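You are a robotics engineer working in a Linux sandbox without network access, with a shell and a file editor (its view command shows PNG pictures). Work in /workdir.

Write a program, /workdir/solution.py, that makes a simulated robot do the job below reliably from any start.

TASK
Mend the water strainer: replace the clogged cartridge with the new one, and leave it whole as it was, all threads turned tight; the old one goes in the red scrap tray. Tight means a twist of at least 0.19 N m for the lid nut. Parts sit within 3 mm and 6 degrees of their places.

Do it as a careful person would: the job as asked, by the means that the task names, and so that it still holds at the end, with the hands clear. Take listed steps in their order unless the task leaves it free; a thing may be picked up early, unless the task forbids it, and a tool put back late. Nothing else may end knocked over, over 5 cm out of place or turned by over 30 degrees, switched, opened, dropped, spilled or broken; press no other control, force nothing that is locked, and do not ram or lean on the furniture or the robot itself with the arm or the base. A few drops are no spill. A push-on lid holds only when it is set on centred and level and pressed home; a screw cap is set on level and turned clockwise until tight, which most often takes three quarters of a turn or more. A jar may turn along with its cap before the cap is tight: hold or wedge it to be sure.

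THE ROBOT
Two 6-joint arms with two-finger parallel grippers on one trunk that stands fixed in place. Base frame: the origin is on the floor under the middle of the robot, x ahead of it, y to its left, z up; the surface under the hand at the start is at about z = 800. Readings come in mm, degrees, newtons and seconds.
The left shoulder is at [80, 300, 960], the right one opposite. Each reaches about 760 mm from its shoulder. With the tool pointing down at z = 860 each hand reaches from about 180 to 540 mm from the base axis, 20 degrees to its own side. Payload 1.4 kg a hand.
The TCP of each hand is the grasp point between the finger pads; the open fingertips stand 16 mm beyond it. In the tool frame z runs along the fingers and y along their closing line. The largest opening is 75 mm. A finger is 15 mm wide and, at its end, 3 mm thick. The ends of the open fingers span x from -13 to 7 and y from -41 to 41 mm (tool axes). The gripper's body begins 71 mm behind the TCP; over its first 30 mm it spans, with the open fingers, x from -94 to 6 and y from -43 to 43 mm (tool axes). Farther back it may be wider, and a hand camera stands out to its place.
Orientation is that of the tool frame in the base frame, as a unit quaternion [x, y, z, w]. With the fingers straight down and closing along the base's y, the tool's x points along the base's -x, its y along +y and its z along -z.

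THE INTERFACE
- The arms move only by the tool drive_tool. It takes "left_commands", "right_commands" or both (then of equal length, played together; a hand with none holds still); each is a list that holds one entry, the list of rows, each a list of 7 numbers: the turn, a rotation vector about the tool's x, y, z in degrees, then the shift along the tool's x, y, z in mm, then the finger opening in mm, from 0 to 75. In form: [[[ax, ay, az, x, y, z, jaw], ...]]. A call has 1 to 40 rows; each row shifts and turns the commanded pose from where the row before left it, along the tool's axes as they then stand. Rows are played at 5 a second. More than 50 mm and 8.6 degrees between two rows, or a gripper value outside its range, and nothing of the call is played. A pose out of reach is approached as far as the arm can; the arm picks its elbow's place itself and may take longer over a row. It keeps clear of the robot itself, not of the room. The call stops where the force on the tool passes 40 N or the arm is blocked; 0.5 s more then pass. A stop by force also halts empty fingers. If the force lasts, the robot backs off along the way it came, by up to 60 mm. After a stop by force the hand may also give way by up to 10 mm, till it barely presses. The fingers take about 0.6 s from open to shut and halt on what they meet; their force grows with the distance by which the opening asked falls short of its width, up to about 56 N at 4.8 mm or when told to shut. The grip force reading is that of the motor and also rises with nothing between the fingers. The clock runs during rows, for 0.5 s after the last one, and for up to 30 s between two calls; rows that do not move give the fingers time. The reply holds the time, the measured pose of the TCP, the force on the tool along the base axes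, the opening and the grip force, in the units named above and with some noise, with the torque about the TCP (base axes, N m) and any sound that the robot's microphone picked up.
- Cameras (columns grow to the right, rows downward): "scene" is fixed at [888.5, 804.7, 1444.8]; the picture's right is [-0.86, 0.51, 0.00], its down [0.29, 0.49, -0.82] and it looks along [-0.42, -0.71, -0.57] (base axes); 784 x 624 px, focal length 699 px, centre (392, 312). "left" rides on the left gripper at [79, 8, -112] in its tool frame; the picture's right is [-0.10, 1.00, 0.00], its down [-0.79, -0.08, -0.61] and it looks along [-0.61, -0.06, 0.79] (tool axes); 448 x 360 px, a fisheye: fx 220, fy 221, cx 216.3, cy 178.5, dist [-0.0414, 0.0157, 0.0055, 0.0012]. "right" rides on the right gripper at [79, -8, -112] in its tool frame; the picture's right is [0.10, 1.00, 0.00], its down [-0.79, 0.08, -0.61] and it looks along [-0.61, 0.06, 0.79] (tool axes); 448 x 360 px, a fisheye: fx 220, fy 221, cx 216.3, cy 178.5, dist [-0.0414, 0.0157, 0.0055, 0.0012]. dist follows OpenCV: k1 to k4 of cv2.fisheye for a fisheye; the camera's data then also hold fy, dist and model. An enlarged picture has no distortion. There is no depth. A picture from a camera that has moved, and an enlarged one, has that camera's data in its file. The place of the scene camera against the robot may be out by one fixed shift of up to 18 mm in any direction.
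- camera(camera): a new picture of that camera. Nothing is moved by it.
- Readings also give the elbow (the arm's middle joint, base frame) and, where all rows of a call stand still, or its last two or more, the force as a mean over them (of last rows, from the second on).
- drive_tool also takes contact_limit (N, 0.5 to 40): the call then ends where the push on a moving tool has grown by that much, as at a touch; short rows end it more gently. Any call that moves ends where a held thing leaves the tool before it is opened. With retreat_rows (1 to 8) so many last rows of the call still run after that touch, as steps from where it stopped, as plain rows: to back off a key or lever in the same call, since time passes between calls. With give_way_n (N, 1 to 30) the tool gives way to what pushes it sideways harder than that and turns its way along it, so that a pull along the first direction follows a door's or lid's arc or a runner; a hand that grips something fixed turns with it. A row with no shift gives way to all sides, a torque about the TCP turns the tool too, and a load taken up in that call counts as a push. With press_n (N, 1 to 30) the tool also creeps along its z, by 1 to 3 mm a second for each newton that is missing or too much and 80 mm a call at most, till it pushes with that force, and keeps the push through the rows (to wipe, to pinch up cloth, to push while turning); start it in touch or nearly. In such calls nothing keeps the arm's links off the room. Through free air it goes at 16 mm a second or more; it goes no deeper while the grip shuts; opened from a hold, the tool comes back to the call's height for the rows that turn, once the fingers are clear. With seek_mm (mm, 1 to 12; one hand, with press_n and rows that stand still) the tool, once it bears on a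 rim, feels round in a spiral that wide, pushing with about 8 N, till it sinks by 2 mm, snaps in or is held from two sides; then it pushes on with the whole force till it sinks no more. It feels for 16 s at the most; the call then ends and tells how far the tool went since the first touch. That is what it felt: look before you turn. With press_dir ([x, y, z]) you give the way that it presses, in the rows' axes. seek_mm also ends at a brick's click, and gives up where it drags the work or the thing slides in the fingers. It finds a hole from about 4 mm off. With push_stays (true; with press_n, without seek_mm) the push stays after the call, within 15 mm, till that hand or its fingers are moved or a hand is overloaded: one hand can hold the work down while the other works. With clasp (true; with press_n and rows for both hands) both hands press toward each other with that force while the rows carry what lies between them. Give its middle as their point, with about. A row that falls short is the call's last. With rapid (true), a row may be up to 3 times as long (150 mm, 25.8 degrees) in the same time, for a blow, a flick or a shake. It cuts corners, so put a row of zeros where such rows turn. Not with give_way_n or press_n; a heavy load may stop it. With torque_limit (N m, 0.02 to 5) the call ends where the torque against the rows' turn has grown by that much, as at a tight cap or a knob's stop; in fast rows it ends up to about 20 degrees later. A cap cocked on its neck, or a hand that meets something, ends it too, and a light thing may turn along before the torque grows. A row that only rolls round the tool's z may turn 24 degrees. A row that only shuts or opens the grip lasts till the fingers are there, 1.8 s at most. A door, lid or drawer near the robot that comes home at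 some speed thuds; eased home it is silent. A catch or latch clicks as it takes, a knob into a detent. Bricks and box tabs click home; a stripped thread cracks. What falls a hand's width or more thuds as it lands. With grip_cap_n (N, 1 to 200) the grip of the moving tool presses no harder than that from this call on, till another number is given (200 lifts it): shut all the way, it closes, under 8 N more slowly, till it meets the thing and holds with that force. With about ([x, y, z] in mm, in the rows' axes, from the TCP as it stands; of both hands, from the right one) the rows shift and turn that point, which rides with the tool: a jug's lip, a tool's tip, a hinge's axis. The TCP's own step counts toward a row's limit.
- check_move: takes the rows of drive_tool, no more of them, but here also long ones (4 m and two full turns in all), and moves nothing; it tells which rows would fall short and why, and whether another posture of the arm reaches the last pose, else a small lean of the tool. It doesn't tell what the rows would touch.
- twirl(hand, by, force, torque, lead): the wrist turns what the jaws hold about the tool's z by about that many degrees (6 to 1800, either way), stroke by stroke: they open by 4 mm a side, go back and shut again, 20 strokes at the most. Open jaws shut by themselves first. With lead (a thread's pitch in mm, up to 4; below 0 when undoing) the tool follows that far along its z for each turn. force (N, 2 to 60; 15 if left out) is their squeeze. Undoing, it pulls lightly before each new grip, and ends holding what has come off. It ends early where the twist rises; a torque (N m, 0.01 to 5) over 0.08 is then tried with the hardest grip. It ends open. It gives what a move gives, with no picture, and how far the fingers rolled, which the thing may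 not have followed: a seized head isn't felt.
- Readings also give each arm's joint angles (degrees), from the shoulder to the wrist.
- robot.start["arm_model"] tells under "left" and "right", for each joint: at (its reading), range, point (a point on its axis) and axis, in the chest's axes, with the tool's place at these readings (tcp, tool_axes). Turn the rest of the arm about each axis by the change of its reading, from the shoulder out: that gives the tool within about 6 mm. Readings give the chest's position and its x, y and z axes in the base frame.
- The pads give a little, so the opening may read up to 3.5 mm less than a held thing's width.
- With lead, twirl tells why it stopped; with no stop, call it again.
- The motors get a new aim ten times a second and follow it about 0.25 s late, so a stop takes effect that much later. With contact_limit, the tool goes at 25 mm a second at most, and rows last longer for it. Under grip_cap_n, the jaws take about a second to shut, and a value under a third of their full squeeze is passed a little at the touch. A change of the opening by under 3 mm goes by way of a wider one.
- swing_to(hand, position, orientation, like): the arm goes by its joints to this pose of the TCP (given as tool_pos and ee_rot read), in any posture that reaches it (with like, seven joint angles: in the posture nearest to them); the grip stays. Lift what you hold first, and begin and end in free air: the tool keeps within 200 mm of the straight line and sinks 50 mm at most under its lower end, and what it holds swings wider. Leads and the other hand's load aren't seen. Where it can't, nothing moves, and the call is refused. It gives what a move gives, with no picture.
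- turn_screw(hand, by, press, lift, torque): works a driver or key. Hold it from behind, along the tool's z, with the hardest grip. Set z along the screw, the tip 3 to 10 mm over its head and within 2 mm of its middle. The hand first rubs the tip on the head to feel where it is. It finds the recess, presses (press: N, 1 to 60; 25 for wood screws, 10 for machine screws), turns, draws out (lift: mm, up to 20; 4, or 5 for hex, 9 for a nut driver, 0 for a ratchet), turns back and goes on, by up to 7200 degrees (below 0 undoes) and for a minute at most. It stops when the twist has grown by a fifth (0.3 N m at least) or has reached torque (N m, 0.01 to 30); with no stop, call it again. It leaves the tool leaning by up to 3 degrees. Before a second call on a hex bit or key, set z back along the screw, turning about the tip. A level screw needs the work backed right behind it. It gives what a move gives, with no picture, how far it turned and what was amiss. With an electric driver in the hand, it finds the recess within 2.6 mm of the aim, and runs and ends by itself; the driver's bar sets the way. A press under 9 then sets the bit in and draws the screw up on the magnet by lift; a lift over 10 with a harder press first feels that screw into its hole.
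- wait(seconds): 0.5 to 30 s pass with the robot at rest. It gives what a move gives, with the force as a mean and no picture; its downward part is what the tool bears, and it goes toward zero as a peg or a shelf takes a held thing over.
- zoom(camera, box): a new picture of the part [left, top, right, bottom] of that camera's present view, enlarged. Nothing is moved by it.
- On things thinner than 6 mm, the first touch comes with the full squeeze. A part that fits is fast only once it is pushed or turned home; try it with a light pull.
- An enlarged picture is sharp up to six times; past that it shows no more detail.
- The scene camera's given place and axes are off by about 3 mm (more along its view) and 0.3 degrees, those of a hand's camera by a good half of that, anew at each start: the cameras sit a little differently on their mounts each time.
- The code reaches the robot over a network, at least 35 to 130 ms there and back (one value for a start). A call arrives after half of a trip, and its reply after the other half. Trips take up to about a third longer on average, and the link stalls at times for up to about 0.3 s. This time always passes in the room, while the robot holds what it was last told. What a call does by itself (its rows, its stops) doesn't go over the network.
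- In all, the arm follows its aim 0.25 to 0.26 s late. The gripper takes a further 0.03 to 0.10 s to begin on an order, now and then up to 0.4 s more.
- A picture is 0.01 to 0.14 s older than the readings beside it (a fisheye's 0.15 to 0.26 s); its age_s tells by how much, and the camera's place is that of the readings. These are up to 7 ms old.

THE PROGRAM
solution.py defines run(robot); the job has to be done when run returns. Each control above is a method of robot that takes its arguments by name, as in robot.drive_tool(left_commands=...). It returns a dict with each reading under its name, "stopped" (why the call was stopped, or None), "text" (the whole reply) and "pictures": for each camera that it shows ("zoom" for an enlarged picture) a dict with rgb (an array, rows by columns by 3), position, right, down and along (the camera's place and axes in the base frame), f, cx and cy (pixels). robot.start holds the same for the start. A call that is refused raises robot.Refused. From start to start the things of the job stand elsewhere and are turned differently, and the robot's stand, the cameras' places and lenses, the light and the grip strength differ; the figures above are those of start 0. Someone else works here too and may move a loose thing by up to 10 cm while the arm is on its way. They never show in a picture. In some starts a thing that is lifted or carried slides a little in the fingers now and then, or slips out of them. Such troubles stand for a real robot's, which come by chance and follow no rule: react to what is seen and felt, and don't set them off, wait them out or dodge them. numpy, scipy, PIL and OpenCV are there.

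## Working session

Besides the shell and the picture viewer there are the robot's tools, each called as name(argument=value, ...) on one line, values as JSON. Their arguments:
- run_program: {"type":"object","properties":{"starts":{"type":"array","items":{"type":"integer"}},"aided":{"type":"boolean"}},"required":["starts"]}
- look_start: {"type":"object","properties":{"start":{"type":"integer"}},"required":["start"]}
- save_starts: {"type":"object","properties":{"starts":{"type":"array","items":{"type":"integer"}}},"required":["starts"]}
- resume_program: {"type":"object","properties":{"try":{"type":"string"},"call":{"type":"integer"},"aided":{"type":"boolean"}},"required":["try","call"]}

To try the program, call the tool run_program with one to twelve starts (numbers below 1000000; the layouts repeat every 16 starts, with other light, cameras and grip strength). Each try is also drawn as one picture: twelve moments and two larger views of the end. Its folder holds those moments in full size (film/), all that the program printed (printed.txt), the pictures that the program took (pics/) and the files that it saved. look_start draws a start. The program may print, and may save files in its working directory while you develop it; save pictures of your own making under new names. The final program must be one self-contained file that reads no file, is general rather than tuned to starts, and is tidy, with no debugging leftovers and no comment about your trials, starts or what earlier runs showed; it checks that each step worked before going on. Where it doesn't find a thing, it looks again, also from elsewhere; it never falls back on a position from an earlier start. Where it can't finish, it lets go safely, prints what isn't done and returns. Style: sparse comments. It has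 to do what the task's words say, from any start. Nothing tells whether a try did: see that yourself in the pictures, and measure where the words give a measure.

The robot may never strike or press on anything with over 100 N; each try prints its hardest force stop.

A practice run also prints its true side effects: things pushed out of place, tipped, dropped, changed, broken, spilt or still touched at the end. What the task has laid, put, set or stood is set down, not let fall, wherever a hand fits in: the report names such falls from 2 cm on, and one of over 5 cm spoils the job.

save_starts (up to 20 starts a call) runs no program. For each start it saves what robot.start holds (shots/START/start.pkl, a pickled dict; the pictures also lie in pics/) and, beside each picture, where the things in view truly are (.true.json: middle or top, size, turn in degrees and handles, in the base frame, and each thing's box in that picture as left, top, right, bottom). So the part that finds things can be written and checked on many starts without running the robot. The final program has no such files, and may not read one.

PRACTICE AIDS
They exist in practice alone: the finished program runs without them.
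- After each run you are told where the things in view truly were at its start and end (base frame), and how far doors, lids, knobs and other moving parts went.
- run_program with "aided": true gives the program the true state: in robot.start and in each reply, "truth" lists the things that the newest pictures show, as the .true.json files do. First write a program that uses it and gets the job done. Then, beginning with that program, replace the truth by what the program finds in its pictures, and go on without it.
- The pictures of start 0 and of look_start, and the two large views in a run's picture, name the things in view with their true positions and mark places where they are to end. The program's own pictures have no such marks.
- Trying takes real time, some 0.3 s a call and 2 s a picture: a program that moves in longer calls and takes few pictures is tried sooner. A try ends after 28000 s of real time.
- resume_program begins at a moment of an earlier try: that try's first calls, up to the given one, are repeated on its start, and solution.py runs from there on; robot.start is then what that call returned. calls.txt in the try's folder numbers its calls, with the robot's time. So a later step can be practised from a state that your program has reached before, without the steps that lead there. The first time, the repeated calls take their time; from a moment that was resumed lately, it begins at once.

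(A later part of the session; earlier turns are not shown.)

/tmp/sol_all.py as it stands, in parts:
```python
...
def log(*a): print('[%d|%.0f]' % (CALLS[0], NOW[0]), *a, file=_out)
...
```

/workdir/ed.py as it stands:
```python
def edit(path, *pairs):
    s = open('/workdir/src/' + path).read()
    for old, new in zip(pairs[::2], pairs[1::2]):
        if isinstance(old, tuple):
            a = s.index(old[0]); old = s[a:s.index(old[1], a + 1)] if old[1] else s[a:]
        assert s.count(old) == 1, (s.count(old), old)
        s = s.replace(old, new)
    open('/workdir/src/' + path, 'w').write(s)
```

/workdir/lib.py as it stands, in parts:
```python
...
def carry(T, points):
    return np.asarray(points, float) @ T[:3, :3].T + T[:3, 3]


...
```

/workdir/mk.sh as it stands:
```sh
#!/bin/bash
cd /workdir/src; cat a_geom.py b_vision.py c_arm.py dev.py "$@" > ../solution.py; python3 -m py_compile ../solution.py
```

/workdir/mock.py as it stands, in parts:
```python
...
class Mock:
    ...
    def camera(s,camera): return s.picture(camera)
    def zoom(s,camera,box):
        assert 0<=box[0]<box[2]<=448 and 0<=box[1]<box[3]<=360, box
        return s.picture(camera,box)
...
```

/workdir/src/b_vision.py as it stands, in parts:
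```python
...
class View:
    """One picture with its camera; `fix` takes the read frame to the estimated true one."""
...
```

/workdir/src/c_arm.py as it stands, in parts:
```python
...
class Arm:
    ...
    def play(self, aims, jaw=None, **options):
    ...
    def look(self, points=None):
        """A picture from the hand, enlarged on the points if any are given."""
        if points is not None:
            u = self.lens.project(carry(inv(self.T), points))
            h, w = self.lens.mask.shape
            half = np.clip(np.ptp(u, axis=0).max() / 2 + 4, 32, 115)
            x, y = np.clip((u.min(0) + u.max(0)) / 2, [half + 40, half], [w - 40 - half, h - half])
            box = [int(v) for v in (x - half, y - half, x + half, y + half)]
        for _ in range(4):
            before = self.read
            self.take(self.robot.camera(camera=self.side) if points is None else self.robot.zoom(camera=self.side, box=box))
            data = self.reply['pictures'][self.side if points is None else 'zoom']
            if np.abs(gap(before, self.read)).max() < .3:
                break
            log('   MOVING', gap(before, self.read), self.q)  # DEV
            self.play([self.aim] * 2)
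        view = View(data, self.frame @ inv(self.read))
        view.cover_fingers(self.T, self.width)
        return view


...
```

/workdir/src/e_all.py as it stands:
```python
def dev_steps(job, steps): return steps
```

```bash
cd /workdir && cat mock.py; cat sheet.py; ls runs | tail -20
```

```text
import sys, os, importlib.util, numpy as np, cv2
from tools import truth, start
N=int(sys.argv[1]); os.makedirs('/tmp/mock/%d'%N,exist_ok=True); os.chdir('/tmp/mock/%d'%N); os.system('rm -rf dbg')
spec=importlib.util.spec_from_file_location('sol',os.environ.get('SOL','/workdir/solution.py')); S=importlib.util.module_from_spec(spec); spec.loader.exec_module(S)
from scipy.spatial.transform import Rotation
globals().update({k:v for k,v in S.__dict__.items() if not k.startswith('__') and k not in('start','truth')})
rng=np.random.default_rng(N)
if len(sys.argv)<3: S.shot=lambda *a:None
class Mock:
    class Refused(Exception): pass
    def __init__(s):
        s.start=start(N); s.t=0; tr={o['name']:o for o in truth(N)+truth((N+16)%32)}; s.tr=tr; tr.setdefault('scrap tray',dict(centre=[405,155],yaw=-90))
        def P(n,z): o=tr[n]; return pose([*o['centre'][:2],z],yawed(o['yaw']))
        s.B=P('strainer body',800); s.tray=P('scrap tray',800); s.board=P('spares board',800) if 'spares board' in tr else pose([400,-400,800])
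        s.parts={'lid':raised(s.B,42),'old':raised(s.B,8),'new':P('new cartridge',800),1:s.B@pose([56,0,50]),-1:s.B@pose([-56,0,50])}
        s.thread={1:[1,0.],-1:[-1,0.]}
        s.A={}
        for side in('left','right'):
            a=Arm(s,side); a.cmd=a.read.copy(); a.bias=rng.normal(0,1,6)*[.7,.7,1,2,2,2]; a.part=None; a.cam=dict(s.start['pictures'][side]); a.cam0=a.read.copy(); a.cap=200; a.tz=0; s.A[side]=a
        s.worst=99
    def support(s,k,T):
        p=carry(inv(s.B),T[:3,3])
        if k in(1,-1) and abs(abs(p[0])-56)<14 and abs(p[1])<14: return 854 if np.hypot(abs(p[0])-56,p[1])<3 else 861
        if k=='lid' and np.hypot(*p[:2])<20: return 842 if np.hypot(*p[:2])<4 else 861
        if k in('new','old') and np.hypot(*p[:2])<20: return 808 if np.hypot(*p[:2])<4 or p[2]<35 else 842
        return 804 if np.linalg.norm(T[:2,3]-s.tray[:2,3])<50 else 800
    def reply(s):
        r={'t':s.t,'stopped':None,'text':''}
        for side,a in s.A.items():
            T=a.chain.forward(a.q); r.update({side+'_tool_pos':T[:3,3],side+'_ee_rot':Rotation.from_matrix(T[:3,:3]).as_quat(),side+'_joint angles':list(np.insert(a.q,2,0)),side+'_grip_width':a.width,side+'_ft_force':[0,0,0],side+'_ft_torque':[0,0,a.tz]})
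        return r
    def swing_to(s,hand,position,orientation,like=None):
        s.A[hand].cmd=pose(position,Rotation.from_quat(orientation).as_matrix()); return s.reply()
    def drive_tool(s,rapid=False,grip_cap_n=None,**k):
        (key,(rows,)),=k.items(); a=s.A[key.split('_')[0]]; assert len(rows)<=40; a.cap=grip_cap_n or a.cap; text=''
        W={'lid':(18,43.8),'old':(45,31),'new':(45,31),1:(11,23.5),-1:(11,23.5)}
        for r in rows:
            assert 0<=r[6]<=75 and np.linalg.norm(r[3:6])<=50*(1+2*rapid) and np.linalg.norm(r[:3])<=8.6*(1+2*rapid)
            a.cmd=a.cmd@pose(r[3:6],rot(r[:3])); aim=a.chain.inverse(a.cmd,a.q); s.t+=.2
            if aim is None or (aim<a.chain.low).any() or (aim>a.chain.high).any(): print('OUT OF REACH',aim); text='out of reach'; continue
            before=a.T; q0=a.q; a.q=np.clip(a.q,aim-FRICTION*1.1,aim+FRICTION*1.1); a.tz=0
            if a.part is not None and r[6]>W[a.part][1]:
                T=s.parts[a.part]; k=a.part
                if k not in s.thread:
                    z=s.support(k,T); p=carry(inv(s.B),T[:3,3])
                    if T[2,3]-z>4: print('FALL',k,T[2,3]-z)
                    s.parts[k]=pose([*T[:2,3],z],yawed(yaw_of(T)))
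                    if z==854: s.thread[k]=[np.sign(p[0]),1500.]; s.parts[k]=s.B@pose([56*np.sign(p[0]),0,54])
                    if z in(842,808): s.parts[k]=raised(s.B,z-800)
                a.part=None
            if a.part is None and r[6]==0:
                for k,T in s.parts.items():
                    if np.linalg.norm(carry(T,[0,0,W[k][0]])-a.pinch)<6.5 and not(k in('old','new') and np.linalg.norm(gap(s.parts['lid'],raised(s.B,42))[:3])<5): a.part=k; a.grip=inv(a.T)@T
            a.width=r[6] if a.part is None else W[a.part][1]
            k=a.part
            if k in s.thread:
                th=s.thread[k]; d=wrap(yaw_of(a.T)-yaw_of(before)); lim=-10-(min(a.cap,56)/56*.6)/.02; th[1]=min(max(th[1]+d,min(lim,th[1])),1500)
                if d<=.05: a.tz=.06+max(0,-10-th[1])*.02
                s.parts[k]=s.B@pose([56*th[0],0,50+max(0,th[1])/375])
                if a.pinch[2]-(s.parts[k][2,3]+12)>4:
                    if th[1]>=1500: del s.thread[k]; a.grip=inv(before)@pose(s.parts[k][:3,3])
                    else: a.q[1:3]=q0[1:3]
                elif a.pinch[2]<s.parts[k][2,3]+9: a.q[1:3]=q0[1:3]
            elif k is not None:
                for _ in range(2):
                    T=a.T@a.grip; z=s.support(k,T)
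                    if T[2,3]<z: a.q[1]+=(z-T[2,3])/a.levers(T[:3,3])[2,1]
                s.parts[k]=a.T@a.grip
            if a.side=='left':
                H=carry(a.T,[[x,y,z] for x,y,z in[(0,41,16),(0,-41,16),(-94,70,-71),(-94,-70,-71),(6,70,-71),(6,-70,-71),(100,25,-112),(100,-25,-112),(-140,0,-230)]])
                L=s.tr.get('strainer leaflet')
                if L and s.t>12:
                    d=np.max([s.tray[1,3]+78-H[:,1],L['centre'][0]-96+np.maximum(H[:,2]-800,0)*.505-H[:,0],H[:,2]-1065],0).min(); s.worst=min(s.worst,d)
        s.t+=.6; r=s.reply(); r['text']=text; return r
    def picture(s,side,box=None):
        a=s.A[side]; c=dict(a.cam); M=a.chain.forward(a.q)@inv(a.cam0); ax=np.array([c['right'],c['down'],c['along']])@M[:3,:3].T; c['position']=carry(M,c['position'])
        size=(360,448)
        if box is not None:
            u=(np.array([box[0]+box[2],box[1]+box[3]])/2-[c['cx'],c['cy']])/c['f']; t=np.linalg.norm(u)+1e-9
            d=np.r_[u/t*np.sin(t),np.cos(t)]@ax; r=np.cross(ax[1],d); r/=np.linalg.norm(r); ax=np.array([r,np.cross(d,r),d])
            size=(500,500); f=250/np.tan((box[2]-box[0])/2/c['f']); c=dict(position=c['position'],f=f,cx=250,cy=250)
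        c['right'],c['down'],c['along']=ax; c['rgb']=np.zeros((*size,3),np.uint8)
        v=View(c,a.T@inv(a.chain.forward(a.q))); im=np.full((*size,3),(170,165,155),np.uint8)
        def poly(P,col,hull=True):
            if ((P-v.eye)@v.axes[2]).min()<5 and hull: return
            P=P[(P-v.eye)@v.axes[2]>5]
            if len(P)<3: return
            u=np.int32(np.clip(v.project(P)-.5,-2e4,2e4)*16); cv2.fillPoly(im,[cv2.convexHull(u) if hull else u],col,cv2.LINE_AA,4)
        def prism(T,sol,side,top):
            a_,b_=(carry(T,outline(sol,z,1.5)[0]) for z in sol[5:7]); poly(np.vstack([a_,b_]),side); poly(b_,top)
        for x in range(235,800,95):
            for y in range(-700,600,100): poly(carry(pose([x+47.5,y,800]),outline((0,0,48.5,51,.1,0,0),0,20)[0]),(45,55,95),False)
        prism(s.board,(0,0,100,85,8,0,6),(90,90,90),(150,150,150)); prism(s.tray,(0,0,60,60,9,0,30),(170,30,30),(200,40,40))
        prism(s.B,BODY,(110,85,20),(210,165,45))
        def studs(z):
            for e in(1,-1): prism(s.B,disc(56*e,3,z,61),(220,220,225),(150,150,160))
        studs(42)
        def key(k): return s.parts[k][2,3]+{'old':-30,'new':-30}.get(k,0)*(s.parts[k][2,3]<842)
        for k in sorted(s.parts,key=key):
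            T=s.parts[k]
            if k=='lid':
                prism(T,lid_solids(0)[0],(75,75,85),(175,175,180))
                for e in(1,-1): prism(T,disc(56*e,3.7,7.8,7.8),(30,30,30),(30,30,30))
                prism(T,lid_solids(0)[1],(110,110,115),(200,200,205))
            elif k in(1,-1):
                prism(T,knurl(0,0),(15,15,17),(70,70,72)); prism(T,disc(0,11.2,16,16),(38,38,42),(38,38,42)); prism(T,disc(0,3.2,15.06,15.06),(5,5,5),(5,5,5))
            else:
                z=max(2,842-T[2,3]) if np.linalg.norm(T[:2,3]-s.B[:2,3])<6 else 2
                prism(T,disc(0,15.7,z,49.5),*([(100,60,30),(190,125,80)] if k=='old' else[(195,190,185),(250,250,250)]))
        c['rgb']=np.clip(im+rng.normal(0,1.5,im.shape),0,255).astype(np.uint8); s.t+=.1
        r=s.reply(); r['pictures']={'zoom' if box else side:c}; return r
    def camera(s,camera): return s.picture(camera)
    def zoom(s,camera,box):
        assert 0<=box[0]<box[2]<=448 and 0<=box[1]<box[3]<=360, box
        return s.picture(camera,box)
m=Mock(); S.run(m)
print(N,'t %.0f'%m.t,'calls',S.CALLS[0],'leaflet %.0f'%m.worst,m.thread,{k:np.round(carry(inv(m.B if k!='old' else m.tray),T[:3,3])).tolist() for k,T in m.parts.items()},'troubles',open('out.txt').read().count('TROUBLE'))
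import sys,glob,cv2
from tools import *
# sheet.py run pattern size cols [slice]
d=sys.argv[1]
if d=='last': d=sorted(glob.glob('/workdir/runs/*'))[-1]
elif not d.startswith('/'): d=glob.glob('/workdir/runs/'+d+'*')[0]
f=sorted(sum([glob.glob(d+'/'+(p if '/' in p else 'dbg/'+p+'.jpg')) for p in sys.argv[2].split(',')],[]))
if len(sys.argv)>5: f=eval('f['+sys.argv[5]+']')
s=int(sys.argv[3]);ims=[cv2.imread(x)[...,::-1] for x in f]
save('/workdir/v/a.png',tile([cv2.resize(i,(s,s*i.shape[0]//i.shape[1]),interpolation=cv2.INTER_AREA) for i in ims],int(sys.argv[4])));print(len(f))
011_start0
011_start9
012_start1
012_start11
012_start12
012_start13
012_start15
012_start2
012_start4
012_start5
012_start7
012_start9
013_start0
013_start1
013_start10
013_start12
013_start3
013_start6
013_start7
013_start8
```

```bash
cd /workdir && python3 - <<'E'
from ed import edit
edit('c_arm.py', ("        for _ in range(4):\n            before = self.read\n", "        view = View(data"), '''        for _ in range(4):
            reply = self.robot.camera(camera=self.side) if points is None else self.robot.zoom(camera=self.side, box=box)
            data = reply['pictures'][self.side if points is None else 'zoom']
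            if np.linalg.norm(carry(self.read, self.lens.eye) - data['position']) < .45:
                break
            log('   MOVING', carry(self.read, self.lens.eye) - data['position'], self.q)  # DEV
            self.play([self.aim] * 2)
''')
s=open('mock.py').read()
s=s.replace("r=s.reply(); r['pictures']={'zoom' if box else side:c}; return r","return {'t':s.t,'pictures':{'zoom' if box else side:c}}")
open('mock.py','w').write(s)
E
./mk.sh d_job.py e_all.py; cat runs/013_start0/calls.txt | head; (timeout 100 python3 mock.py 9; grep -c MOVING /tmp/mock/9/out.txt; tail -3 /tmp/mock/9/out.txt)
```

```text
1 1.6 s drive_tool
2 2.8 s drive_tool
3 5.6 s drive_tool
4 5.7 s camera
0
[351|513]    back [-0.2 -0.1  3.7]
[352|513]    sight 0.98 [0.  0.  0.1 0.  0.  0. ] [-1.5  0.1  1. ] [364.5  25.7 -29.3]
[352|513]    settle [-0.2 -0.1  3.8]
```

run_program(starts=[0,3,7,9,12], aided=true)

```text
start 0: the program ran to its end; ended at 1949 s after 2054 calls; force stops 0; side effects: none; picture: runs/014_start0/film.png
truly, at the start (base frame, mm): strainer body middle [378.0, -104.0, 830.0], turned -77.0 degrees; new cartridge middle [478.0, -89.0, 825.0], turned 152.0 degrees; strainer lid middle [378.0, -104.0, 854.0], turned -77.0 degrees; lid nut middle [365.0, -50.0, 858.0], turned -77.0 degrees; lid nut middle [391.0, -159.0, 858.0], turned -77.0 degrees; red scrap tray top [418.0, 113.0, 804.0], turned -89.0 degrees; strainer leaflet middle [383.0, 401.0, 933.0], turned -92.0 degrees; spares board middle [395.0, -372.0, 810.0], turned -101.0 degrees; scrap tray middle [418.0, 113.0, 815.0], turned -89.0 degrees; tool head middle [555.0, -304.0, 825.0], turned 147.0 degrees; green sample pin middle [570.0, 229.0, 831.0], turned -90.0 degrees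; yellow sample pin middle [548.0, 157.0, 831.0], turned -90.0 degrees; silver sample puck middle [570.0, 250.0, 812.0], turned -90.0 degrees; white sample pin middle [540.0, 133.0, 831.0], turned -90.0 degrees; yellow sample pin middle [590.0, 243.0, 831.0], turned -90.0 degrees; green sample pin middle [572.0, 157.0, 831.0], turned -90.0 degrees
truly, at the end (base frame, mm): strainer body middle [378.0, -104.0, 830.0], turned -77.0 degrees; new cartridge middle [378.0, -105.0, 833.0], turned 157.0 degrees; strainer lid middle [378.0, -104.0, 854.0], turned -77.0 degrees; lid nut middle [391.0, -159.0, 858.0], turned 65.0 degrees; lid nut middle [365.0, -50.0, 858.0], turned 1.0 degrees; clogged cartridge middle [421.0, 107.0, 829.0], turned -39.0 degrees; red scrap tray top [418.0, 113.0, 804.0], turned -89.0 degrees; strainer leaflet middle [383.0, 401.0, 933.0], turned -92.0 degrees; spares board middle [395.0, -372.0, 810.0], turned -101.0 degrees; scrap tray middle [418.0, 113.0, 815.0], turned -89.0 degrees; tool head middle [555.0, -304.0, 825.0], turned 147.0 degrees; left shutter lamp middle [552.0, -523.0, 885.0], turned -90.0 degrees; x-ray lamp middle [513.0, -600.0, 885.0], turned -90.0 degrees; green sample pin middle [570.0, 229.0, 831.0], turned -90.0 degrees; yellow sample pin middle [548.0, 157.0, 831.0], turned -90.0 degrees; white sample pin middle [540.0, 133.0, 831.0], turned -90.0 degrees
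truly, parts that move: table top drawer slides from 0 (shut) to 340 (open) mm: 0 at the start, 0 to 0 on the way, 0 at the end; right shutter button slides from 0 (shut) to 3 (open) mm: -0 at the start, -0 to -0 on the way, -0 at the end; scan button slides from 0 (shut) to 3 (open) mm: -0 at the start, -0 to -0 on the way, -0 at the end; left shutter button slides from 0 (shut) to 3 (open) mm: -0 at the start, -0 to -0 on the way, -0 at the end; voltage dial turns from 0 (shut) to 270 (open) degrees: 270 at the start, 270 to 270 on the way, 270 at the end; cold stream switch turns from 0 (shut) to 90 (open) degrees: 90 at the start, 90 to 90 on the way, 90 at the end
Stopped: a move was stopped. Not done: screw on the first nut.

start 3: the program ran to its end; ended at 608 s after 608 calls; force stops 0; side effects: none; picture: runs/014_start3/film.png
truly, at the start (base frame, mm): strainer body middle [450.0, -50.0, 830.0], turned -91.0 degrees; new cartridge middle [526.0, -233.0, 825.0], turned -114.0 degrees; strainer lid middle [450.0, -50.0, 854.0], turned -91.0 degrees; lid nut middle [451.0, 6.0, 858.0], turned -91.0 degrees; lid nut middle [448.0, -106.0, 858.0], turned -91.0 degrees; red scrap tray top [435.0, 131.0, 804.0], turned -89.0 degrees; strainer leaflet middle [401.0, 443.0, 933.0], turned -89.0 degrees; spares board middle [395.0, -315.0, 810.0], turned -90.0 degrees; scrap tray middle [435.0, 131.0, 815.0], turned -89.0 degrees; yellow sample pin middle [598.0, 207.0, 831.0], turned -90.0 degrees; white sample pin middle [590.0, 183.0, 831.0], turned -90.0 degrees; green sample pin middle [620.0, 279.0, 831.0], turned -90.0 degrees; silver sample puck middle [620.0, 300.0, 812.0], turned -90.0 degrees; green sample pin middle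 [622.0, 207.0, 831.0], turned -90.0 degrees; red sample pin middle [610.0, 169.0, 831.0], turned -90.0 degrees; red sample puck middle [610.0, 190.0, 812.0], turned -90.0 degrees
truly, at the end (base frame, mm): strainer body middle [450.0, -50.0, 830.0], turned -91.0 degrees; new cartridge middle [526.0, -233.0, 825.0], turned -114.0 degrees; strainer lid middle [450.0, -50.0, 854.0], turned -91.0 degrees; lid nut middle [451.0, 6.0, 858.0], turned -91.0 degrees; lid nut middle [444.0, -83.0, 863.0], turned 143.0 degrees; red scrap tray top [435.0, 131.0, 804.0], turned -89.0 degrees; strainer leaflet middle [401.0, 443.0, 933.0], turned -89.0 degrees; spares board middle [395.0, -315.0, 810.0], turned -90.0 degrees; scrap tray middle [435.0, 131.0, 815.0], turned -89.0 degrees; left shutter lamp middle [602.0, -473.0, 885.0], turned -90.0 degrees; x-ray lamp middle [563.0, -550.0, 885.0], turned -90.0 degrees; white sample pin middle [590.0, 183.0, 831.0], turned -90.0 degrees; yellow sample pin middle [598.0, 207.0, 831.0], turned -90.0 degrees; tool head middle [605.0, -254.0, 825.0], turned 147.0 degrees; green sample pin middle [620.0, 279.0, 831.0], turned -90.0 degrees; table top drawer middle [436.0, 425.0, 646.0], slid to 0.0 (shut 0.0, open 340.0)
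truly, parts that move: table top drawer slides from 0 (shut) to 340 (open) mm: 0 at the start, 0 to 0 on the way, 0 at the end; right shutter button slides from 0 (shut) to 3 (open) mm: -0 at the start, -0 to -0 on the way, -0 at the end; left shutter button slides from 0 (shut) to 3 (open) mm: -0 at the start, -0 to -0 on the way, -0 at the end; scan button slides from 0 (shut) to 3 (open) mm: -0 at the start, -0 to -0 on the way, -0 at the end
Stopped: the fingers missed a nut. Not done: take off the first nut, take off the second nut, take off the lid, scrap the old cartridge, fit the new cartridge, put the lid back, screw on the second nut, screw on the first nut.

start 7: the program ran to its end; ended at 1975 s after 2128 calls; force stops 0; side effects: none; picture: runs/014_start7/film.png
truly, at the start (base frame, mm): strainer body middle [432.0, 11.0, 830.0], turned -70.0 degrees; new cartridge middle [456.0, -204.0, 831.0], turned -73.0 degrees; strainer lid middle [432.0, 11.0, 854.0], turned -70.0 degrees; lid nut middle [413.0, 64.0, 858.0], turned -70.0 degrees; lid nut middle [451.0, -41.0, 858.0], turned -70.0 degrees; red scrap tray top [409.0, 205.0, 804.0], turned -92.0 degrees; scrap tray middle [409.0, 205.0, 815.0], turned -92.0 degrees; spares board middle [430.0, -274.0, 810.0], turned -73.0 degrees; white sample pin middle [590.0, 234.0, 831.0], turned -90.0 degrees; yellow sample pin middle [598.0, 257.0, 831.0], turned -90.0 degrees; red sample pin middle [610.0, 219.0, 831.0], turned -90.0 degrees; left shutter lamp middle [602.0, -423.0, 885.0], turned -90.0 degrees; red sample puck middle [610.0, 240.0, 812.0], turned -90.0 degrees; green sample pin middle [622.0, 257.0, 831.0], turned -90.0 degrees; blue sample pin middle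 [630.0, 234.0, 831.0], turned -90.0 degrees; tool head middle [605.0, -204.0, 825.0], turned 147.0 degrees
truly, at the end (base frame, mm): strainer body middle [432.0, 11.0, 830.0], turned -70.0 degrees; new cartridge middle [431.0, 11.0, 833.0], turned -46.0 degrees; strainer lid middle [432.0, 11.0, 854.0], turned -70.0 degrees; lid nut middle [413.0, 64.0, 858.0], turned 159.0 degrees; lid nut middle [451.0, -41.0, 858.0], turned -17.0 degrees; clogged cartridge middle [407.0, 194.0, 829.0], turned -42.0 degrees; red scrap tray top [409.0, 205.0, 804.0], turned -92.0 degrees; spares board middle [430.0, -274.0, 810.0], turned -73.0 degrees; scrap tray middle [409.0, 205.0, 815.0], turned -92.0 degrees; strainer leaflet middle [418.0, 500.0, 933.0], turned -91.0 degrees; x-ray lamp middle [564.0, -500.0, 885.0], turned -90.0 degrees; left shutter lamp middle [602.0, -423.0, 885.0], turned -90.0 degrees; right shutter lamp middle [549.0, -576.0, 885.0], turned -90.0 degrees; tool head middle [605.0, -204.0, 825.0], turned 147.0 degrees; white sample pin middle [590.0, 234.0, 831.0], turned -90.0 degrees; yellow sample pin middle [598.0, 257.0, 831.0], turned -90.0 degrees
truly, parts that move: right shutter button slides from 0 (shut) to 3 (open) mm: -0 at the start, -0 to -0 on the way, -0 at the end; scan button slides from 0 (shut) to 3 (open) mm: -0 at the start, -0 to -0 on the way, -0 at the end; left shutter button slides from 0 (shut) to 3 (open) mm: -0 at the start, -0 to -0 on the way, -0 at the end; left mirror knob turns from -150 (shut) to 150 (open) degrees: 0 at the start, 0 to 0 on the way, 0 at the end; voltage dial turns from 0 (shut) to 270 (open) degrees: 270 at the start, 270 to 270 on the way, 270 at the end

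start 9: the program ran to its end; ended at 1452 s after 1306 calls; force stops 0; side effects: none; picture: runs/014_start9/film.png
truly, at the start (base frame, mm): strainer body middle [361.0, 25.0, 830.0], turned -29.0 degrees; new cartridge middle [479.0, -139.0, 825.0], turned 15.0 degrees; strainer lid middle [361.0, 25.0, 854.0], turned -29.0 degrees; lid nut middle [312.0, 52.0, 858.0], turned -29.0 degrees; lid nut middle [410.0, -2.0, 858.0], turned -29.0 degrees; red scrap tray top [411.0, 198.0, 804.0], turned -88.0 degrees; spares board middle [328.0, -168.0, 810.0], turned -90.0 degrees; scrap tray middle [411.0, 198.0, 815.0], turned -88.0 degrees; white sample pin middle [540.0, 233.0, 831.0], turned -90.0 degrees; yellow sample pin middle [548.0, 257.0, 831.0], turned -90.0 degrees; red sample pin middle [560.0, 219.0, 831.0], turned -90.0 degrees; strainer leaflet middle [358.0, 495.0, 933.0], turned -88.0 degrees; red sample puck middle [560.0, 240.0, 812.0], turned -90.0 degrees; green sample pin middle [572.0, 257.0, 831.0], turned -90.0 degrees; blue sample pin middle [580.0, 233.0, 831.0], turned -90.0 degrees; tool head middle [555.0, -204.0, 825.0], turned 147.0 degrees
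truly, at the end (base frame, mm): strainer body middle [361.0, 25.0, 830.0], turned -29.0 degrees; new cartridge middle [479.0, -139.0, 825.0], turned 15.0 degrees; strainer lid middle [361.0, 25.0, 854.0], turned -29.0 degrees; lid nut middle [312.0, 52.0, 858.0], turned -29.0 degrees; lid nut middle [409.0, -2.0, 862.0], turned -136.0 degrees; red scrap tray top [411.0, 198.0, 804.0], turned -88.0 degrees; strainer leaflet middle [358.0, 495.0, 933.0], turned -88.0 degrees; spares board middle [328.0, -168.0, 810.0], turned -90.0 degrees; scrap tray middle [411.0, 198.0, 815.0], turned -88.0 degrees; x-ray lamp middle [513.0, -500.0, 885.0], turned -90.0 degrees; left shutter lamp middle [552.0, -423.0, 885.0], turned -90.0 degrees; white sample pin middle [540.0, 233.0, 831.0], turned -90.0 degrees; yellow sample pin middle [548.0, 257.0, 831.0], turned -90.0 degrees; right shutter lamp middle [499.0, -576.0, 885.0], turned -90.0 degrees; red sample pin middle [560.0, 219.0, 831.0], turned -90.0 degrees; green sample pin middle [570.0, 329.0, 831.0], turned -90.0 degrees
truly, parts that move: right shutter button slides from 0 (shut) to 3 (open) mm: -0 at the start, -0 to -0 on the way, -0 at the end; left shutter button slides from 0 (shut) to 3 (open) mm: -0 at the start, -0 to -0 on the way, -0 at the end; scan button slides from 0 (shut) to 3 (open) mm: -0 at the start, -0 to -0 on the way, -0 at the end
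Stopped: a nut does not come off. Not done: take off the first nut, take off the second nut, take off the lid, scrap the old cartridge, fit the new cartridge, put the lid back, screw on the second nut, screw on the first nut.

start 12: the program ran to its end; ended at 1159 s after 1167 calls; force stops 0; side effects: none; picture: runs/014_start12/film.png
truly, at the start (base frame, mm): strainer body middle [470.0, 17.0, 830.0], turned -124.0 degrees; new cartridge middle [477.0, -264.0, 825.0], turned -174.0 degrees; strainer lid middle [470.0, 17.0, 854.0], turned -124.0 degrees; lid nut middle [501.0, 63.0, 858.0], turned -124.0 degrees; lid nut middle [438.0, -29.0, 858.0], turned -124.0 degrees; red scrap tray top [399.0, 200.0, 804.0], turned -95.0 degrees; spares board middle [334.0, -199.0, 810.0], turned -92.0 degrees; scrap tray middle [399.0, 200.0, 815.0], turned -95.0 degrees; left shutter lamp middle [552.0, -423.0, 885.0], turned -90.0 degrees; x-ray lamp middle [514.0, -500.0, 885.0], turned -90.0 degrees; tool head middle [555.0, -204.0, 825.0], turned 147.0 degrees; right shutter lamp middle [499.0, -576.0, 885.0], turned -90.0 degrees; left mirror knob middle [640.0, -437.0, 1039.0], turned to 0.0 degrees (shut -150.0, open 150.0); white sample pin middle [540.0, 234.0, 831.0], turned -90.0 degrees; red sample pin middle [560.0, 219.0, 831.0], turned -90.0 degrees; yellow sample pin middle [548.0, 257.0, 831.0], turned -90.0 degrees
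truly, at the end (base frame, mm): strainer body middle [470.0, 17.0, 830.0], turned -124.0 degrees; new cartridge middle [477.0, -264.0, 825.0], turned -174.0 degrees; strainer lid middle [470.0, 17.0, 854.0], turned -124.0 degrees; lid nut middle [502.0, 464.0, 813.0], turned -96.0 degrees; lid nut middle [329.0, -56.0, 808.0], turned -60.0 degrees; red scrap tray top [399.0, 200.0, 804.0], turned -95.0 degrees; spares board middle [334.0, -199.0, 810.0], turned -92.0 degrees; strainer leaflet middle [351.0, 498.0, 933.0], turned -94.0 degrees; scrap tray middle [399.0, 200.0, 815.0], turned -95.0 degrees; x-ray lamp middle [514.0, -500.0, 885.0], turned -90.0 degrees; left shutter lamp middle [552.0, -423.0, 885.0], turned -90.0 degrees; right shutter lamp middle [499.0, -576.0, 885.0], turned -90.0 degrees; white sample pin middle [540.0, 234.0, 831.0], turned -90.0 degrees; yellow sample pin middle [548.0, 257.0, 831.0], turned -90.0 degrees; red sample pin middle [560.0, 219.0, 831.0], turned -90.0 degrees; green sample pin middle [570.0, 329.0, 831.0], turned -90.0 degrees
truly, parts that move: left mirror knob turns from -150 (shut) to 150 (open) degrees: 0 at the start, 0 to 0 on the way, 0 at the end; right shutter button slides from 0 (shut) to 3 (open) mm: -0 at the start, -0 to -0 on the way, -0 at the end; left shutter button slides from 0 (shut) to 3 (open) mm: -0 at the start, -0 to -0 on the way, -0 at the end; scan button slides from 0 (shut) to 3 (open) mm: -0 at the start, -0 to -0 on the way, -0 at the end; x-ray off button slides from 0 (shut) to 3 (open) mm: -0 at the start, -0 to -0 on the way, -0 at the end
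Stopped: the fingers missed a nut. Not done: take off the second nut, take off the lid, scrap the old cartridge, fit the new cartridge, put the lid back, screw on the second nut, screw on the first nut.
```

```bash
cd /workdir; for s in 0 3 7 9 12; do f=runs/014_start$s/out.txt; echo "== $s: $(wc -l < $f) moving $(grep -c MOVING $f) slow $(grep -c SLOW $f) nudge $(grep -c nudge $f) settle $(grep -c settle $f) gate $(grep -c gate $f)"; grep -E '=====|TROUBLE|STOP' $f | cut -c1-260; done
```

```text
== 0: 1400 moving 778 slow 10 nudge 44 settle 97 gate 0
[2|3] ===== find the parts
[37|34] ===== take off the first nut
[215|260] ===== take off the second nut
[602|665] ===== take off the lid
[647|707] ===== scrap the old cartridge
[723|778] ===== fit the new cartridge
[833|865] ===== put the lid back
[898|932] ===== screw on the second nut
[916|947] TROUBLE a nut is not where it was look:1053 < settle_on:1021 < fetch:1065 < screw_on:1272 < <lambda>:830
[1306|1301] ===== screw on the first nut
[1735|1673] STOP stopped in row 17 (right hand): the held thing left the tool; the commanded pose is now the measured one t: 1673.4
[1735|1673] TROUBLE a move was stopped play:597 < drive:609 < swivel:635 < roll:1200 < stroke:1230 < screw_on:1278 < <lambda>:831
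[1950|1851] STOP stopped in row 27 (right hand): the held thing left the tool; the commanded pose is now the measured one t: 1851.2
[1950|1851] TROUBLE a move was stopped play:597 < drive:609 < swivel:635 < roll:1200 < stroke:1230 < screw_on:1278 < <lambda>:831
[2052|1946] STOP stopped in row 24 (right hand): the held thing left the tool; the commanded pose is now the measured one t: 1945.8
[2052|1946] TROUBLE a move was stopped play:597 < drive:609 < swivel:635 < roll:1200 < stroke:1230 < screw_on:1278 < <lambda>:831
== 3: 377 moving 254 slow 3 nudge 3 settle 22 gate 0
[2|3] ===== find the parts
[101|80] ===== take off the first nut
[416|438] TROUBLE the part is not between the fingers settle_on:1025 < regrip_at:1222 < unscrew:1265 < take_off_nut:1240 < <lambda>:824
[533|538] TROUBLE the fingers missed a nut stroke:1229 < unscrew:1254 < take_off_nut:1240 < <lambda>:824
[606|604] TROUBLE the fingers missed a nut stroke:1229 < unscrew:1254 < take_off_nut:1240 < <lambda>:824
== 7: 1414 moving 821 slow 5 nudge 39 settle 109 gate 3
[4|9] ===== find the parts
[60|53] ===== take off the first nut
[716|654] ===== take off the second nut
[1079|998] ===== take off the lid
[1111|1033] ===== scrap the old cartridge
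[1196|1102] ===== fit the new cartridge
[1355|1227] ===== put the lid back
[1390|1261] TROUBLE the hand does not get over the strainer hover:955 < insert:1144 < fit_lid:1388
[1441|1310] ===== screw on the second nut
[1720|1590] ===== screw on the first nut
[2013|1876] STOP stopped in row 22 (right hand): the held thing left the tool; the commanded pose is now the measured one t: 1875.6
[2013|1876] TROUBLE a move was stopped play:597 < drive:609 < swivel:635 < roll:1200 < stroke:1230 < screw_on:1278 < <lambda>:831
== 9: 869 moving 507 slow 3 nudge 17 settle 70 gate 2
[2|4] ===== find the parts
[37|39] ===== take off the first nut
[281|318] STOP stopped in row 12 (right hand): the held thing left the tool; the commanded pose is now the measured one t: 317.6
[281|318] TROUBLE a move was stopped play:597 < drive:609 < swivel:635 < roll:1200 < stroke:1230 < unscrew:1254 < take_off_nut:1240 < <lambda>:824
[781|876] TROUBLE a nut does not come off unscrew:1266 < take_off_nut:1240 < <lambda>:824
[1304|1447] TROUBLE a nut does not come off unscrew:1266 < take_off_nut:1240 < <lambda>:824
== 12: 748 moving 473 slow 8 nudge 13 settle 61 gate 0
[2|4] ===== find the parts
[85|73] ===== take off the first nut
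[523|552] TROUBLE a nut does not come off unscrew:1266 < take_off_nut:1240 < <lambda>:824
[646|663] ===== take off the second nut
[971|980] TROUBLE the part is not between the fingers settle_on:1025 < regrip_at:1222 < unscrew:1265 < take_off_nut:1240 < <lambda>:825
[1062|1062] TROUBLE the fingers missed a nut stroke:1229 < unscrew:1254 < take_off_nut:1240 < <lambda>:825
[1165|1151] TROUBLE the fingers missed a nut stroke:1229 < unscrew:1254 < take_off_nut:1240 < <lambda>:825
```

```bash
cd /workdir && sed -n 1,150p runs/014_start7/out.txt | cut -c1-200
```

```text
[4|9] ===== find the parts
[7|12] seek 0.83 [433.3  22.3 811.1] -71.94599954460344 4.570788935210792 ner body [432, 11, 830] y-70 t0
[8|18]    SLOW 11 5.9 [40.5 53.4 34.2 80.  89.5  1.5]
[9|18]    MOVING [-0.2 -0.5 -0.6] [40.5 53.4 34.2 80.  89.5  1.5]
[11|19]    MOVING [ 0.1 -0.7 -0.6] [40.4 53.3 34.  79.8 89.3  1.5]
[13|20]    MOVING [ 0.1 -0.8 -0.5] [40.4 53.3 34.  79.8 89.3  1.4]
[15|21]    MOVING [ 0.1 -0.7 -0.5] [40.4 53.3 33.9 79.9 89.3  1.4]
[16|22]    sight 0.87 [-6.1 -1.1 -2.6 -0.1  0.9  0.4] [0.1 0.  0.3] [422.5  12.2 -71.4]
[17|22]    MOVING [ 0.1 -0.7 -0.5] [40.4 53.4 33.8 79.9 89.3  1.4]
[19|24]    MOVING [ 0.2 -0.8 -0.4] [40.3 53.4 33.7 80.  89.3  1.4]
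[21|25]    MOVING [ 0.2 -0.7 -0.5] [40.3 53.4 33.6 80.  89.3  1.4]
[23|26]    MOVING [ 0.3 -0.6 -0.2] [40.3 53.6 33.2 80.2 89.3  1.4]
[26|30]    MOVING [-0.2  0.2 -0.5] [ 45.3  -8.3 108.5  61.1 100.5  36.5]
[28|31]    MOVING [-0.2  0.2 -0.6] [ 45.3  -8.3 108.5  61.1 100.5  36.5]
[30|32]    MOVING [-0.2  0.2 -0.5] [ 45.3  -8.3 108.5  61.1 100.5  36.5]
[32|33]    MOVING [-0.2  0.1 -0.5] [ 45.3  -8.3 108.5  61.1 100.5  36.6]
[34|34]    MOVING [-0.2  0.2 -0.6] [ 45.3  -8.4 108.6  61.  100.5  36.6]
[36|36]    MOVING [-0.3  0.2 -0.6] [ 45.3  -8.4 108.6  61.  100.5  36.6]
[38|36]    MOVING [-0.3  0.2 -0.6] [ 45.4  -8.4 108.6  61.  100.5  36.6]
[40|38]    MOVING [-0.2  0.2 -0.6] [ 45.4  -8.4 108.6  61.  100.5  36.6]
[41|39]    examine the tray 0.89 [-0.1  5.2 -1.4 -0.8  0.7 -1.8] [399.3 210.1 798.6]
[42|39]    MOVING [ 0.1  0.2 -0.5] [ 45.4  -8.4 108.6  61.  100.5  36.6]
[44|40]    examine the new cartridge 0.29 [-6.7 -6.  -1.3  0.1 -0.  -0. ] [408.3 -81.  800.7]
[45|40]    examine the new cartridge 0.59 [-0.8  1.5  1.1  0.1  0.1  0. ] [ 449.2 -203.5  803.1]
[46|40]    MOVING [ 0.3  0.2 -0.4] [ 45.3  -8.4 108.6  61.1 100.5  36.6]
[48|42]    examine the new cartridge 0.22 [12.3 -4.4  3.5  0.   0.2 -0. ] [ 512.3 -371.9  805.5]
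[49|42]    examine the new cartridge 0.22 [-12.5   5.6  -0.4   0.    0.    0. ] [352.5  70.6 801.6]
[51|45]    MOVING [ 0.2  0.3 -0.3] [  8.4 -23.8 119.9  61.6  91.8  10.7]
[53|46]    MOVING [ 0.   0.6 -0.3] [  8.6 -23.9 120.   61.6  92.   10.9]
[55|48]    MOVING [ 0.1  0.6 -0.4] [  8.6 -23.9 120.1  61.6  92.   10.9]
[57|48]    MOVING [ 0.   0.6 -0.3] [  8.6 -23.9 120.1  61.6  92.   10.9]
[60|53] survey [399.3 210.1 798.6] [ 449.2 -203.5  803.1] [419.2  11.2 -70.1] rap tray [409, 205, 815] y-92 t0 | artridge [456, -204, 831] y-73 t0 | ner body [432, 11, 830] y-70 t0
[60|53] choose right 10 14.3
[60|53] spot the lid [330. -30.] -70 56
[60|53] ===== take off the first nut
[60|53] choose right 10 21.2
[62|56]    MOVING [ 0.4 -0.6 -0.3] [33.6 44.  60.7 62.8 89.   2.4]
[64|57]    MOVING [ 0.4 -0.5 -0.3] [33.6 44.1 60.6 62.8 89.   2.4]
[66|58]    MOVING [ 0.5 -0.5 -0.3] [33.6 44.1 60.6 62.8 89.   2.4]
[68|59]    MOVING [ 0.5 -0.5 -0.2] [33.5 44.1 60.5 62.9 89.   2.4]
[69|60]    sight 0.83 [-0.4  0.4 -1.   0.5  0.1  0.2] [-0.  -0.1  0.1] [419.2  11.2 -70.1]
[71|64]    MOVING [ 2.  -1.1 -0.2] [ 35.7  44.1  60.4  74.6  79.2 -96. ]
[73|65]    MOVING [ 1.9 -1.2 -0.3] [ 35.7  44.1  60.4  74.5  79.2 -96. ]
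[75|66]    MOVING [ 1.9 -1.1 -0.2] [ 35.7  44.1  60.5  74.5  79.2 -96. ]
[77|67]    MOVING [ 1.8 -1.2 -0.2] [ 35.7  44.1  60.5  74.5  79.2 -96. ]
[78|68]    sight 0.84 [ 0.8 -0.8 -0.8  0.2  0.7  0. ] [ 0.  -0.2  0.2] [418.7  10.6 -70.1]
[80|71]    MOVING [ 0.1 -0.5 -0.1] [33.6 44.1 60.5 62.7 89.1  3.1]
[82|72]    MOVING [ 0.1 -0.6 -0.1] [33.6 44.  60.5 62.7 89.1  3.1]
[84|73]    MOVING [ 0.2 -0.5 -0. ] [33.6 44.1 60.5 62.7 89.1  3.1]
[86|74]    MOVING [ 0.2 -0.6 -0. ] [33.6 44.1 60.5 62.7 89.1  3.1]
[87|76]    sight 0.83 [ 0.8  0.6  0.3  0.3 -0.1 -0. ] [-0.8 -0.4  0.4] [420.1  10.7 -69.6]
[89|79]    MOVING [ 1.1  0.9 -0.1] [ 32.1  44.1  60.5  74.6  99.  101.3]
[91|80]    MOVING [ 1.1  1.  -0.1] [ 32.1  44.1  60.5  74.6  99.  101.3]
[93|81]    MOVING [ 1.3  1.  -0.1] [ 32.   44.1  60.5  74.7  99.  101.4]
[95|82]    MOVING [ 1.3  1.  -0. ] [ 32.   44.1  60.4  74.7  99.  101.4]
[96|83]    sight 0.89 [-0.2 -0.3 -0.3 -0.5  0.7  0. ] [-0.6 -0.5  0.3] [420.   10.4 -69.6]
[98|86]    MOVING [ 0.6  0.9 -0.3] [ 32.2  44.6  65.8  68.3  98.7 101.3]
[100|87]    MOVING [ 0.6  0.9 -0.4] [ 32.2  44.6  65.9  68.2  98.7 101.3]
[102|88]    MOVING [ 0.5  0.9 -0.3] [ 32.2  44.6  66.   68.2  98.7 101.3]
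[104|89]    MOVING [ 0.6  1.1 -0.4] [ 32.3  44.7  65.9  68.3  98.7 101.3]
[105|90]    sight 0.87 [ 0.6 -0.1 -0.6 -0.6  0.6 -0. ] [-0.7 -0.7  0.4] [420.3  10.4 -69.6]
[105|90]    settle [ 0.9 -0.1  0.4]
[107|97] stroke 199 23.7 [ -0.5   0.6 -62.7] [ 2.3 -1.4  0.5] [-12.  44.  -6.] [450, -42, 859] y129 t1
[110|103]    MOVING [ 1.2  0.8 -0.2] [ 31.9  44.5  65.9  68.2  98.9 101.2]
[112|104]    MOVING [ 1.4  0.9 -0.2] [ 31.9  44.5  65.9  68.2  98.9 101.3]
[114|105]    MOVING [ 1.4  0.9 -0.1] [ 31.9  44.5  65.9  68.2  98.9 101.3]
[116|106]    MOVING [ 1.3  0.8 -0.2] [ 31.9  44.5  66.   68.2  98.9 101.3]
[117|107]    sight 0.92 [-0.9  0.2  0.1 -0.1  0.6  0.1] [-0.8 -0.9  0.1] [420.9  10.4 -69.7]
[117|107]    back [-0.4  0.5  0.1]
[119|115] stroke 398 23.7 [  0.3   0.4 -62.9] [ 1.9 -0.6  1.3] [-13.  43.  -4.] [450, -42, 859] y-32 t1
[122|120]    MOVING [0.8 1.1 0.3] [ 32.   44.4  66.1  67.8  98.6 101.1]
[124|121]    MOVING [0.8 1.  0.3] [ 31.9  44.3  66.1  67.8  98.6 101. ]
[126|122]    MOVING [0.8 1.3 0. ] [ 32.   44.4  66.   67.9  98.8 101.1]
[128|123]    MOVING [0.7 1.3 0. ] [ 32.   44.4  66.1  67.9  98.8 101.1]
[129|124]    sight 0.92 [-0.1 -0.8  0.1 -0.3  0.5  0. ] [-0.8 -0.9  0.1] [420.9  10.4 -69.8]
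[129|124]    back [-0.5 -1.2 -0.1]
[131|132] stroke 598 23.6 [ -0.9   0.4 -63. ] [ 3.5 -0.6  2.2] [-5. 41. -9.] [451, -41, 860] y167 t0
[134|137]    MOVING [ 1.   1.  -0.4] [ 31.9  44.2  66.3  68.5  99.  101.2]
[136|138]    MOVING [ 1.   0.9 -0.4] [ 31.9  44.3  66.3  68.5  99.  101.2]
[138|139]    MOVING [ 0.9  1.  -0.4] [ 31.9  44.3  66.3  68.5  99.  101.2]
[140|140]    MOVING [ 0.8  0.8 -0.3] [ 31.9  44.1  66.5  68.3  98.9 101.1]
[141|141]    sight 0.91 [-1.4 -0.3 -0.2 -0.3  0.7  0.1] [-0.8 -0.9  0.1] [421.   10.4 -69.8]
[141|141]    back [1.8 2.1 0.7]
[142|141]    MOVING [ 0.7  0.8 -0.3] [ 31.9  44.1  66.6  68.3  98.9 101.1]
[144|143]    MOVING [ 0.7  0.8 -0.3] [ 31.9  44.1  66.5  68.3  98.9 101.1]
[146|144]    MOVING [ 0.7  0.8 -0.3] [ 31.8  44.1  66.5  68.3  98.9 101.1]
[148|145]    MOVING [ 1.1  1.1 -0.4] [ 31.9  44.3  66.3  68.5  99.  101.3]
[149|146]    sight 0.92 [-0.2  0.3  0.7 -0.1  0.6  0.1] [-0.8 -0.9  0.1] [420.9  10.3 -69.8]
[149|146]    settle [1.6 2.2 0.7]
[150|148]    nudge [-7.3 -6.1  0. ] [  0.7  -0.8   1.2 -10.4  -5.6  -0. ] [6.7 7.2 7.3] [-2.7 -6.6 -7.4]
[151|148]    MOVING [ 1.1  0.9 -0.2] [ 31.9  44.2  66.5  67.5  98.4 101.3]
[153|149]    MOVING [ 1.1  0.9 -0.2] [ 31.9  44.2  66.5  67.5  98.4 101.3]
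[155|150]    MOVING [ 1.1  0.9 -0.2] [ 31.9  44.2  66.5  67.5  98.4 101.3]
[157|151]    MOVING [ 1.1  0.9 -0.1] [ 31.9  44.2  66.5  67.5  98.4 101.3]
[158|152]    sight 0.93 [-0.7 -0.8 -0.4 -0.4  0.5  0.1] [-0.8 -0.9  0.1] [421.   10.4 -69.8]
[158|152]    settle [-1.3 -0.8  0.5]
[159|154]    nudge [5.2 0.  0. ] [ 1.2  1.2 -0.9  1.9  0.9 -0.2] [10.   7.2  7.3] [-2.7 -6.6 -7.4]
[160|154]    MOVING [ 0.9  1.  -0.5] [ 32.   44.3  66.4  67.7  98.5 101.2]
[162|155]    MOVING [ 1.   1.1 -0.4] [ 32.   44.3  66.4  67.7  98.5 101.2]
[164|156]    MOVING [ 0.9  1.1 -0.4] [ 32.   44.2  66.4  67.6  98.5 101.2]
[166|158]    MOVING [ 0.9  1.  -0.4] [ 32.   44.2  66.5  67.6  98.5 101.2]
[167|159]    sight 0.93 [ 0.7  0.3  0.8 -0.2  0.3  0. ] [-0.8 -0.9  0.1] [421.   10.4 -69.8]
[167|159]    settle [-0.3 -0.3  1.3]
[169|167] stroke 797 23.7 [ -1.1  -0.1 -62.7] [6.2 1.6 2. ] [-11.  37.  -7.] [451, -41, 860] y8 t0
[172|172]    MOVING [1.  1.2 0.1] [ 32.   44.1  66.7  67.6  98.9 101.3]
[174|173]    MOVING [1.  1.2 0.2] [ 32.   44.1  66.8  67.5  98.9 101.3]
[176|174]    MOVING [0.9 1.2 0.1] [ 31.9  44.1  66.8  67.5  98.9 101.3]
[178|175]    MOVING [0.9 1.2 0.2] [ 31.9  44.1  66.8  67.5  98.9 101.3]
[179|176]    sight 0.93 [-1.1 -0.4 -0.3 -0.3  0.7  0.1] [-0.8 -1.   0.1] [421.1  10.4 -69.8]
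[179|176]    back [0.2 0.2 2.2]
[181|184] stroke 997 23.3 [ -0.6  -0.6 -62.3] [4.3 1.1 2. ] [-11.  41.  -5.] [451, -41, 861] y-152 t0
[184|189]    MOVING [ 1.1  0.9 -0.1] [ 31.9  43.9  67.5  67.5  98.9 101.3]
[186|190]    MOVING [ 1.1  1.  -0.1] [ 31.9  43.9  67.5  67.5  98.9 101.3]
[188|191]    MOVING [ 1.1  0.9 -0.1] [ 31.9  43.9  67.5  67.5  98.9 101.3]
[190|192]    MOVING [ 1.   0.9 -0.1] [ 31.9  43.9  67.6  67.5  98.9 101.3]
[191|193]    sight 0.92 [-0.4  0.1  0.2 -0.2  0.5  0. ] [-0.8 -1.   0.1] [421.1  10.4 -69.8]
[191|193]    back [2.4 2.3 4.5]
[192|193]    MOVING [ 1.   1.  -0.1] [ 31.9  43.9  67.6  67.5  98.9 101.3]
[194|195]    MOVING [ 1.   0.9 -0.1] [ 31.8  43.9  67.5  67.5  98.9 101.2]
[196|196]    MOVING [ 1.2  1.  -0.1] [ 31.8  43.9  67.6  67.5  98.9 101.3]
[198|197]    MOVING [ 1.2  0.9 -0.1] [ 31.8  43.8  67.6  67.4  98.9 101.3]
[199|198]    sight 0.92 [-0.7 -0.1  0.2 -0.2  0.5  0. ] [-0.8 -1.   0.1] [421.1  10.5 -69.8]
[199|198]    settle [2.2 2.7 4.5]
[201|200]    MOVING [0.9 0.9 0.2] [ 31.8  43.7  67.8  67.5  98.7 101.2]
[203|201]    MOVING [0.9 0.9 0.3] [ 31.8  43.7  67.8  67.5  98.7 101.2]
[205|202]    MOVING [1.  0.9 0.3] [ 31.8  43.7  67.8  67.5  98.7 101.2]
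[207|203]    MOVING [1.  0.9 0.2] [ 31.8  43.7  67.8  67.5  98.7 101.2]
[208|204]    sight 0.91 [-0.1 -0.1  0.7 -0.2  0.4  0. ] [-0.8 -1.   0.1] [421.2  10.5 -69.8]
[208|204]    settle [3.2 3.3 4.5]
[210|206]    MOVING [ 0.9  1.3 -0.2] [ 31.9  43.7  67.7  67.7  98.8 101.3]
[212|207]    MOVING [ 0.9  1.3 -0.3] [ 31.9  43.7  67.7  67.7  98.8 101.3]
[214|208]    MOVING [ 1.   1.3 -0.3] [ 31.9  43.7  67.7  67.7  98.8 101.3]
[216|210]    MOVING [ 1.   1.4 -0.3] [ 31.9  43.7  67.7  67.7  98.8 101.3]
[217|211]    sight 0.91 [-0.6 -0.2  1.3 -0.2  0.4  0. ] [-0.8 -1.   0.1] [421.2  10.5 -69.8]
[217|211]    settle [3.1 3.3 4.4]
[219|213]    MOVING [ 1.4  1.4 -0.4] [ 31.9  43.8  67.6  67.7  98.8 101.3]
[221|214]    MOVING [ 1.4  1.5 -0.3] [ 31.9  43.7  67.6  67.7  98.8 101.3]
[223|215]    MOVING [ 1.3  1.5 -0.4] [ 31.9  43.7  67.6  67.7  98.8 101.3]
[225|216]    MOVING [ 1.3  1.4 -0.3] [ 31.9  43.7  67.6  67.7  98.8 101.3]
[226|217]    sight 0.91 [-0.4 -0.   0.4 -0.2  0.5  0.1] [-0.8 -1.   0.1] [421.3  10.5 -69.8]
[226|217]    settle [3.1 3.5 4.5]
[228|219]    MOVING [ 1.3  1.2 -0.2] [ 31.9  43.7  67.6  67.8  98.8 101.3]
[230|220]    MOVING [ 1.3  1.2 -0.3] [ 31.9  43.7  67.6  67.8  98.8 101.3]
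[232|221]    MOVING [ 1.   1.3 -0.1] [ 31.9  43.6  67.7  67.8  98.8 101.3]
[234|222]    MOVING [ 1.   1.3 -0.2] [ 31.9  43.6  67.7  67.8  98.8 101.3]
[235|223]    sight 0.92 [-0.3 -0.   0.1 -0.2  0.5  0.1] [-0.8 -1.   0.1] [421.3  10.5 -69.8]
[235|223]    settle [3.4 3.7 4. ]
[237|231] stroke 1196 23.7 [  0.3  -1.2 -60.8] [5.9 2.3 5.2] [-21.  43.  -6.] [450, -42, 862] y50 t1
[240|236]    MOVING [ 0.9  1.2 -0.4] [ 31.6  43.4  69.1  66.3  99.2 100.8]
[242|237]    MOVING [ 1.   1.3 -0.4] [ 31.6  43.4  69.1  66.3  99.2 101. ]
```

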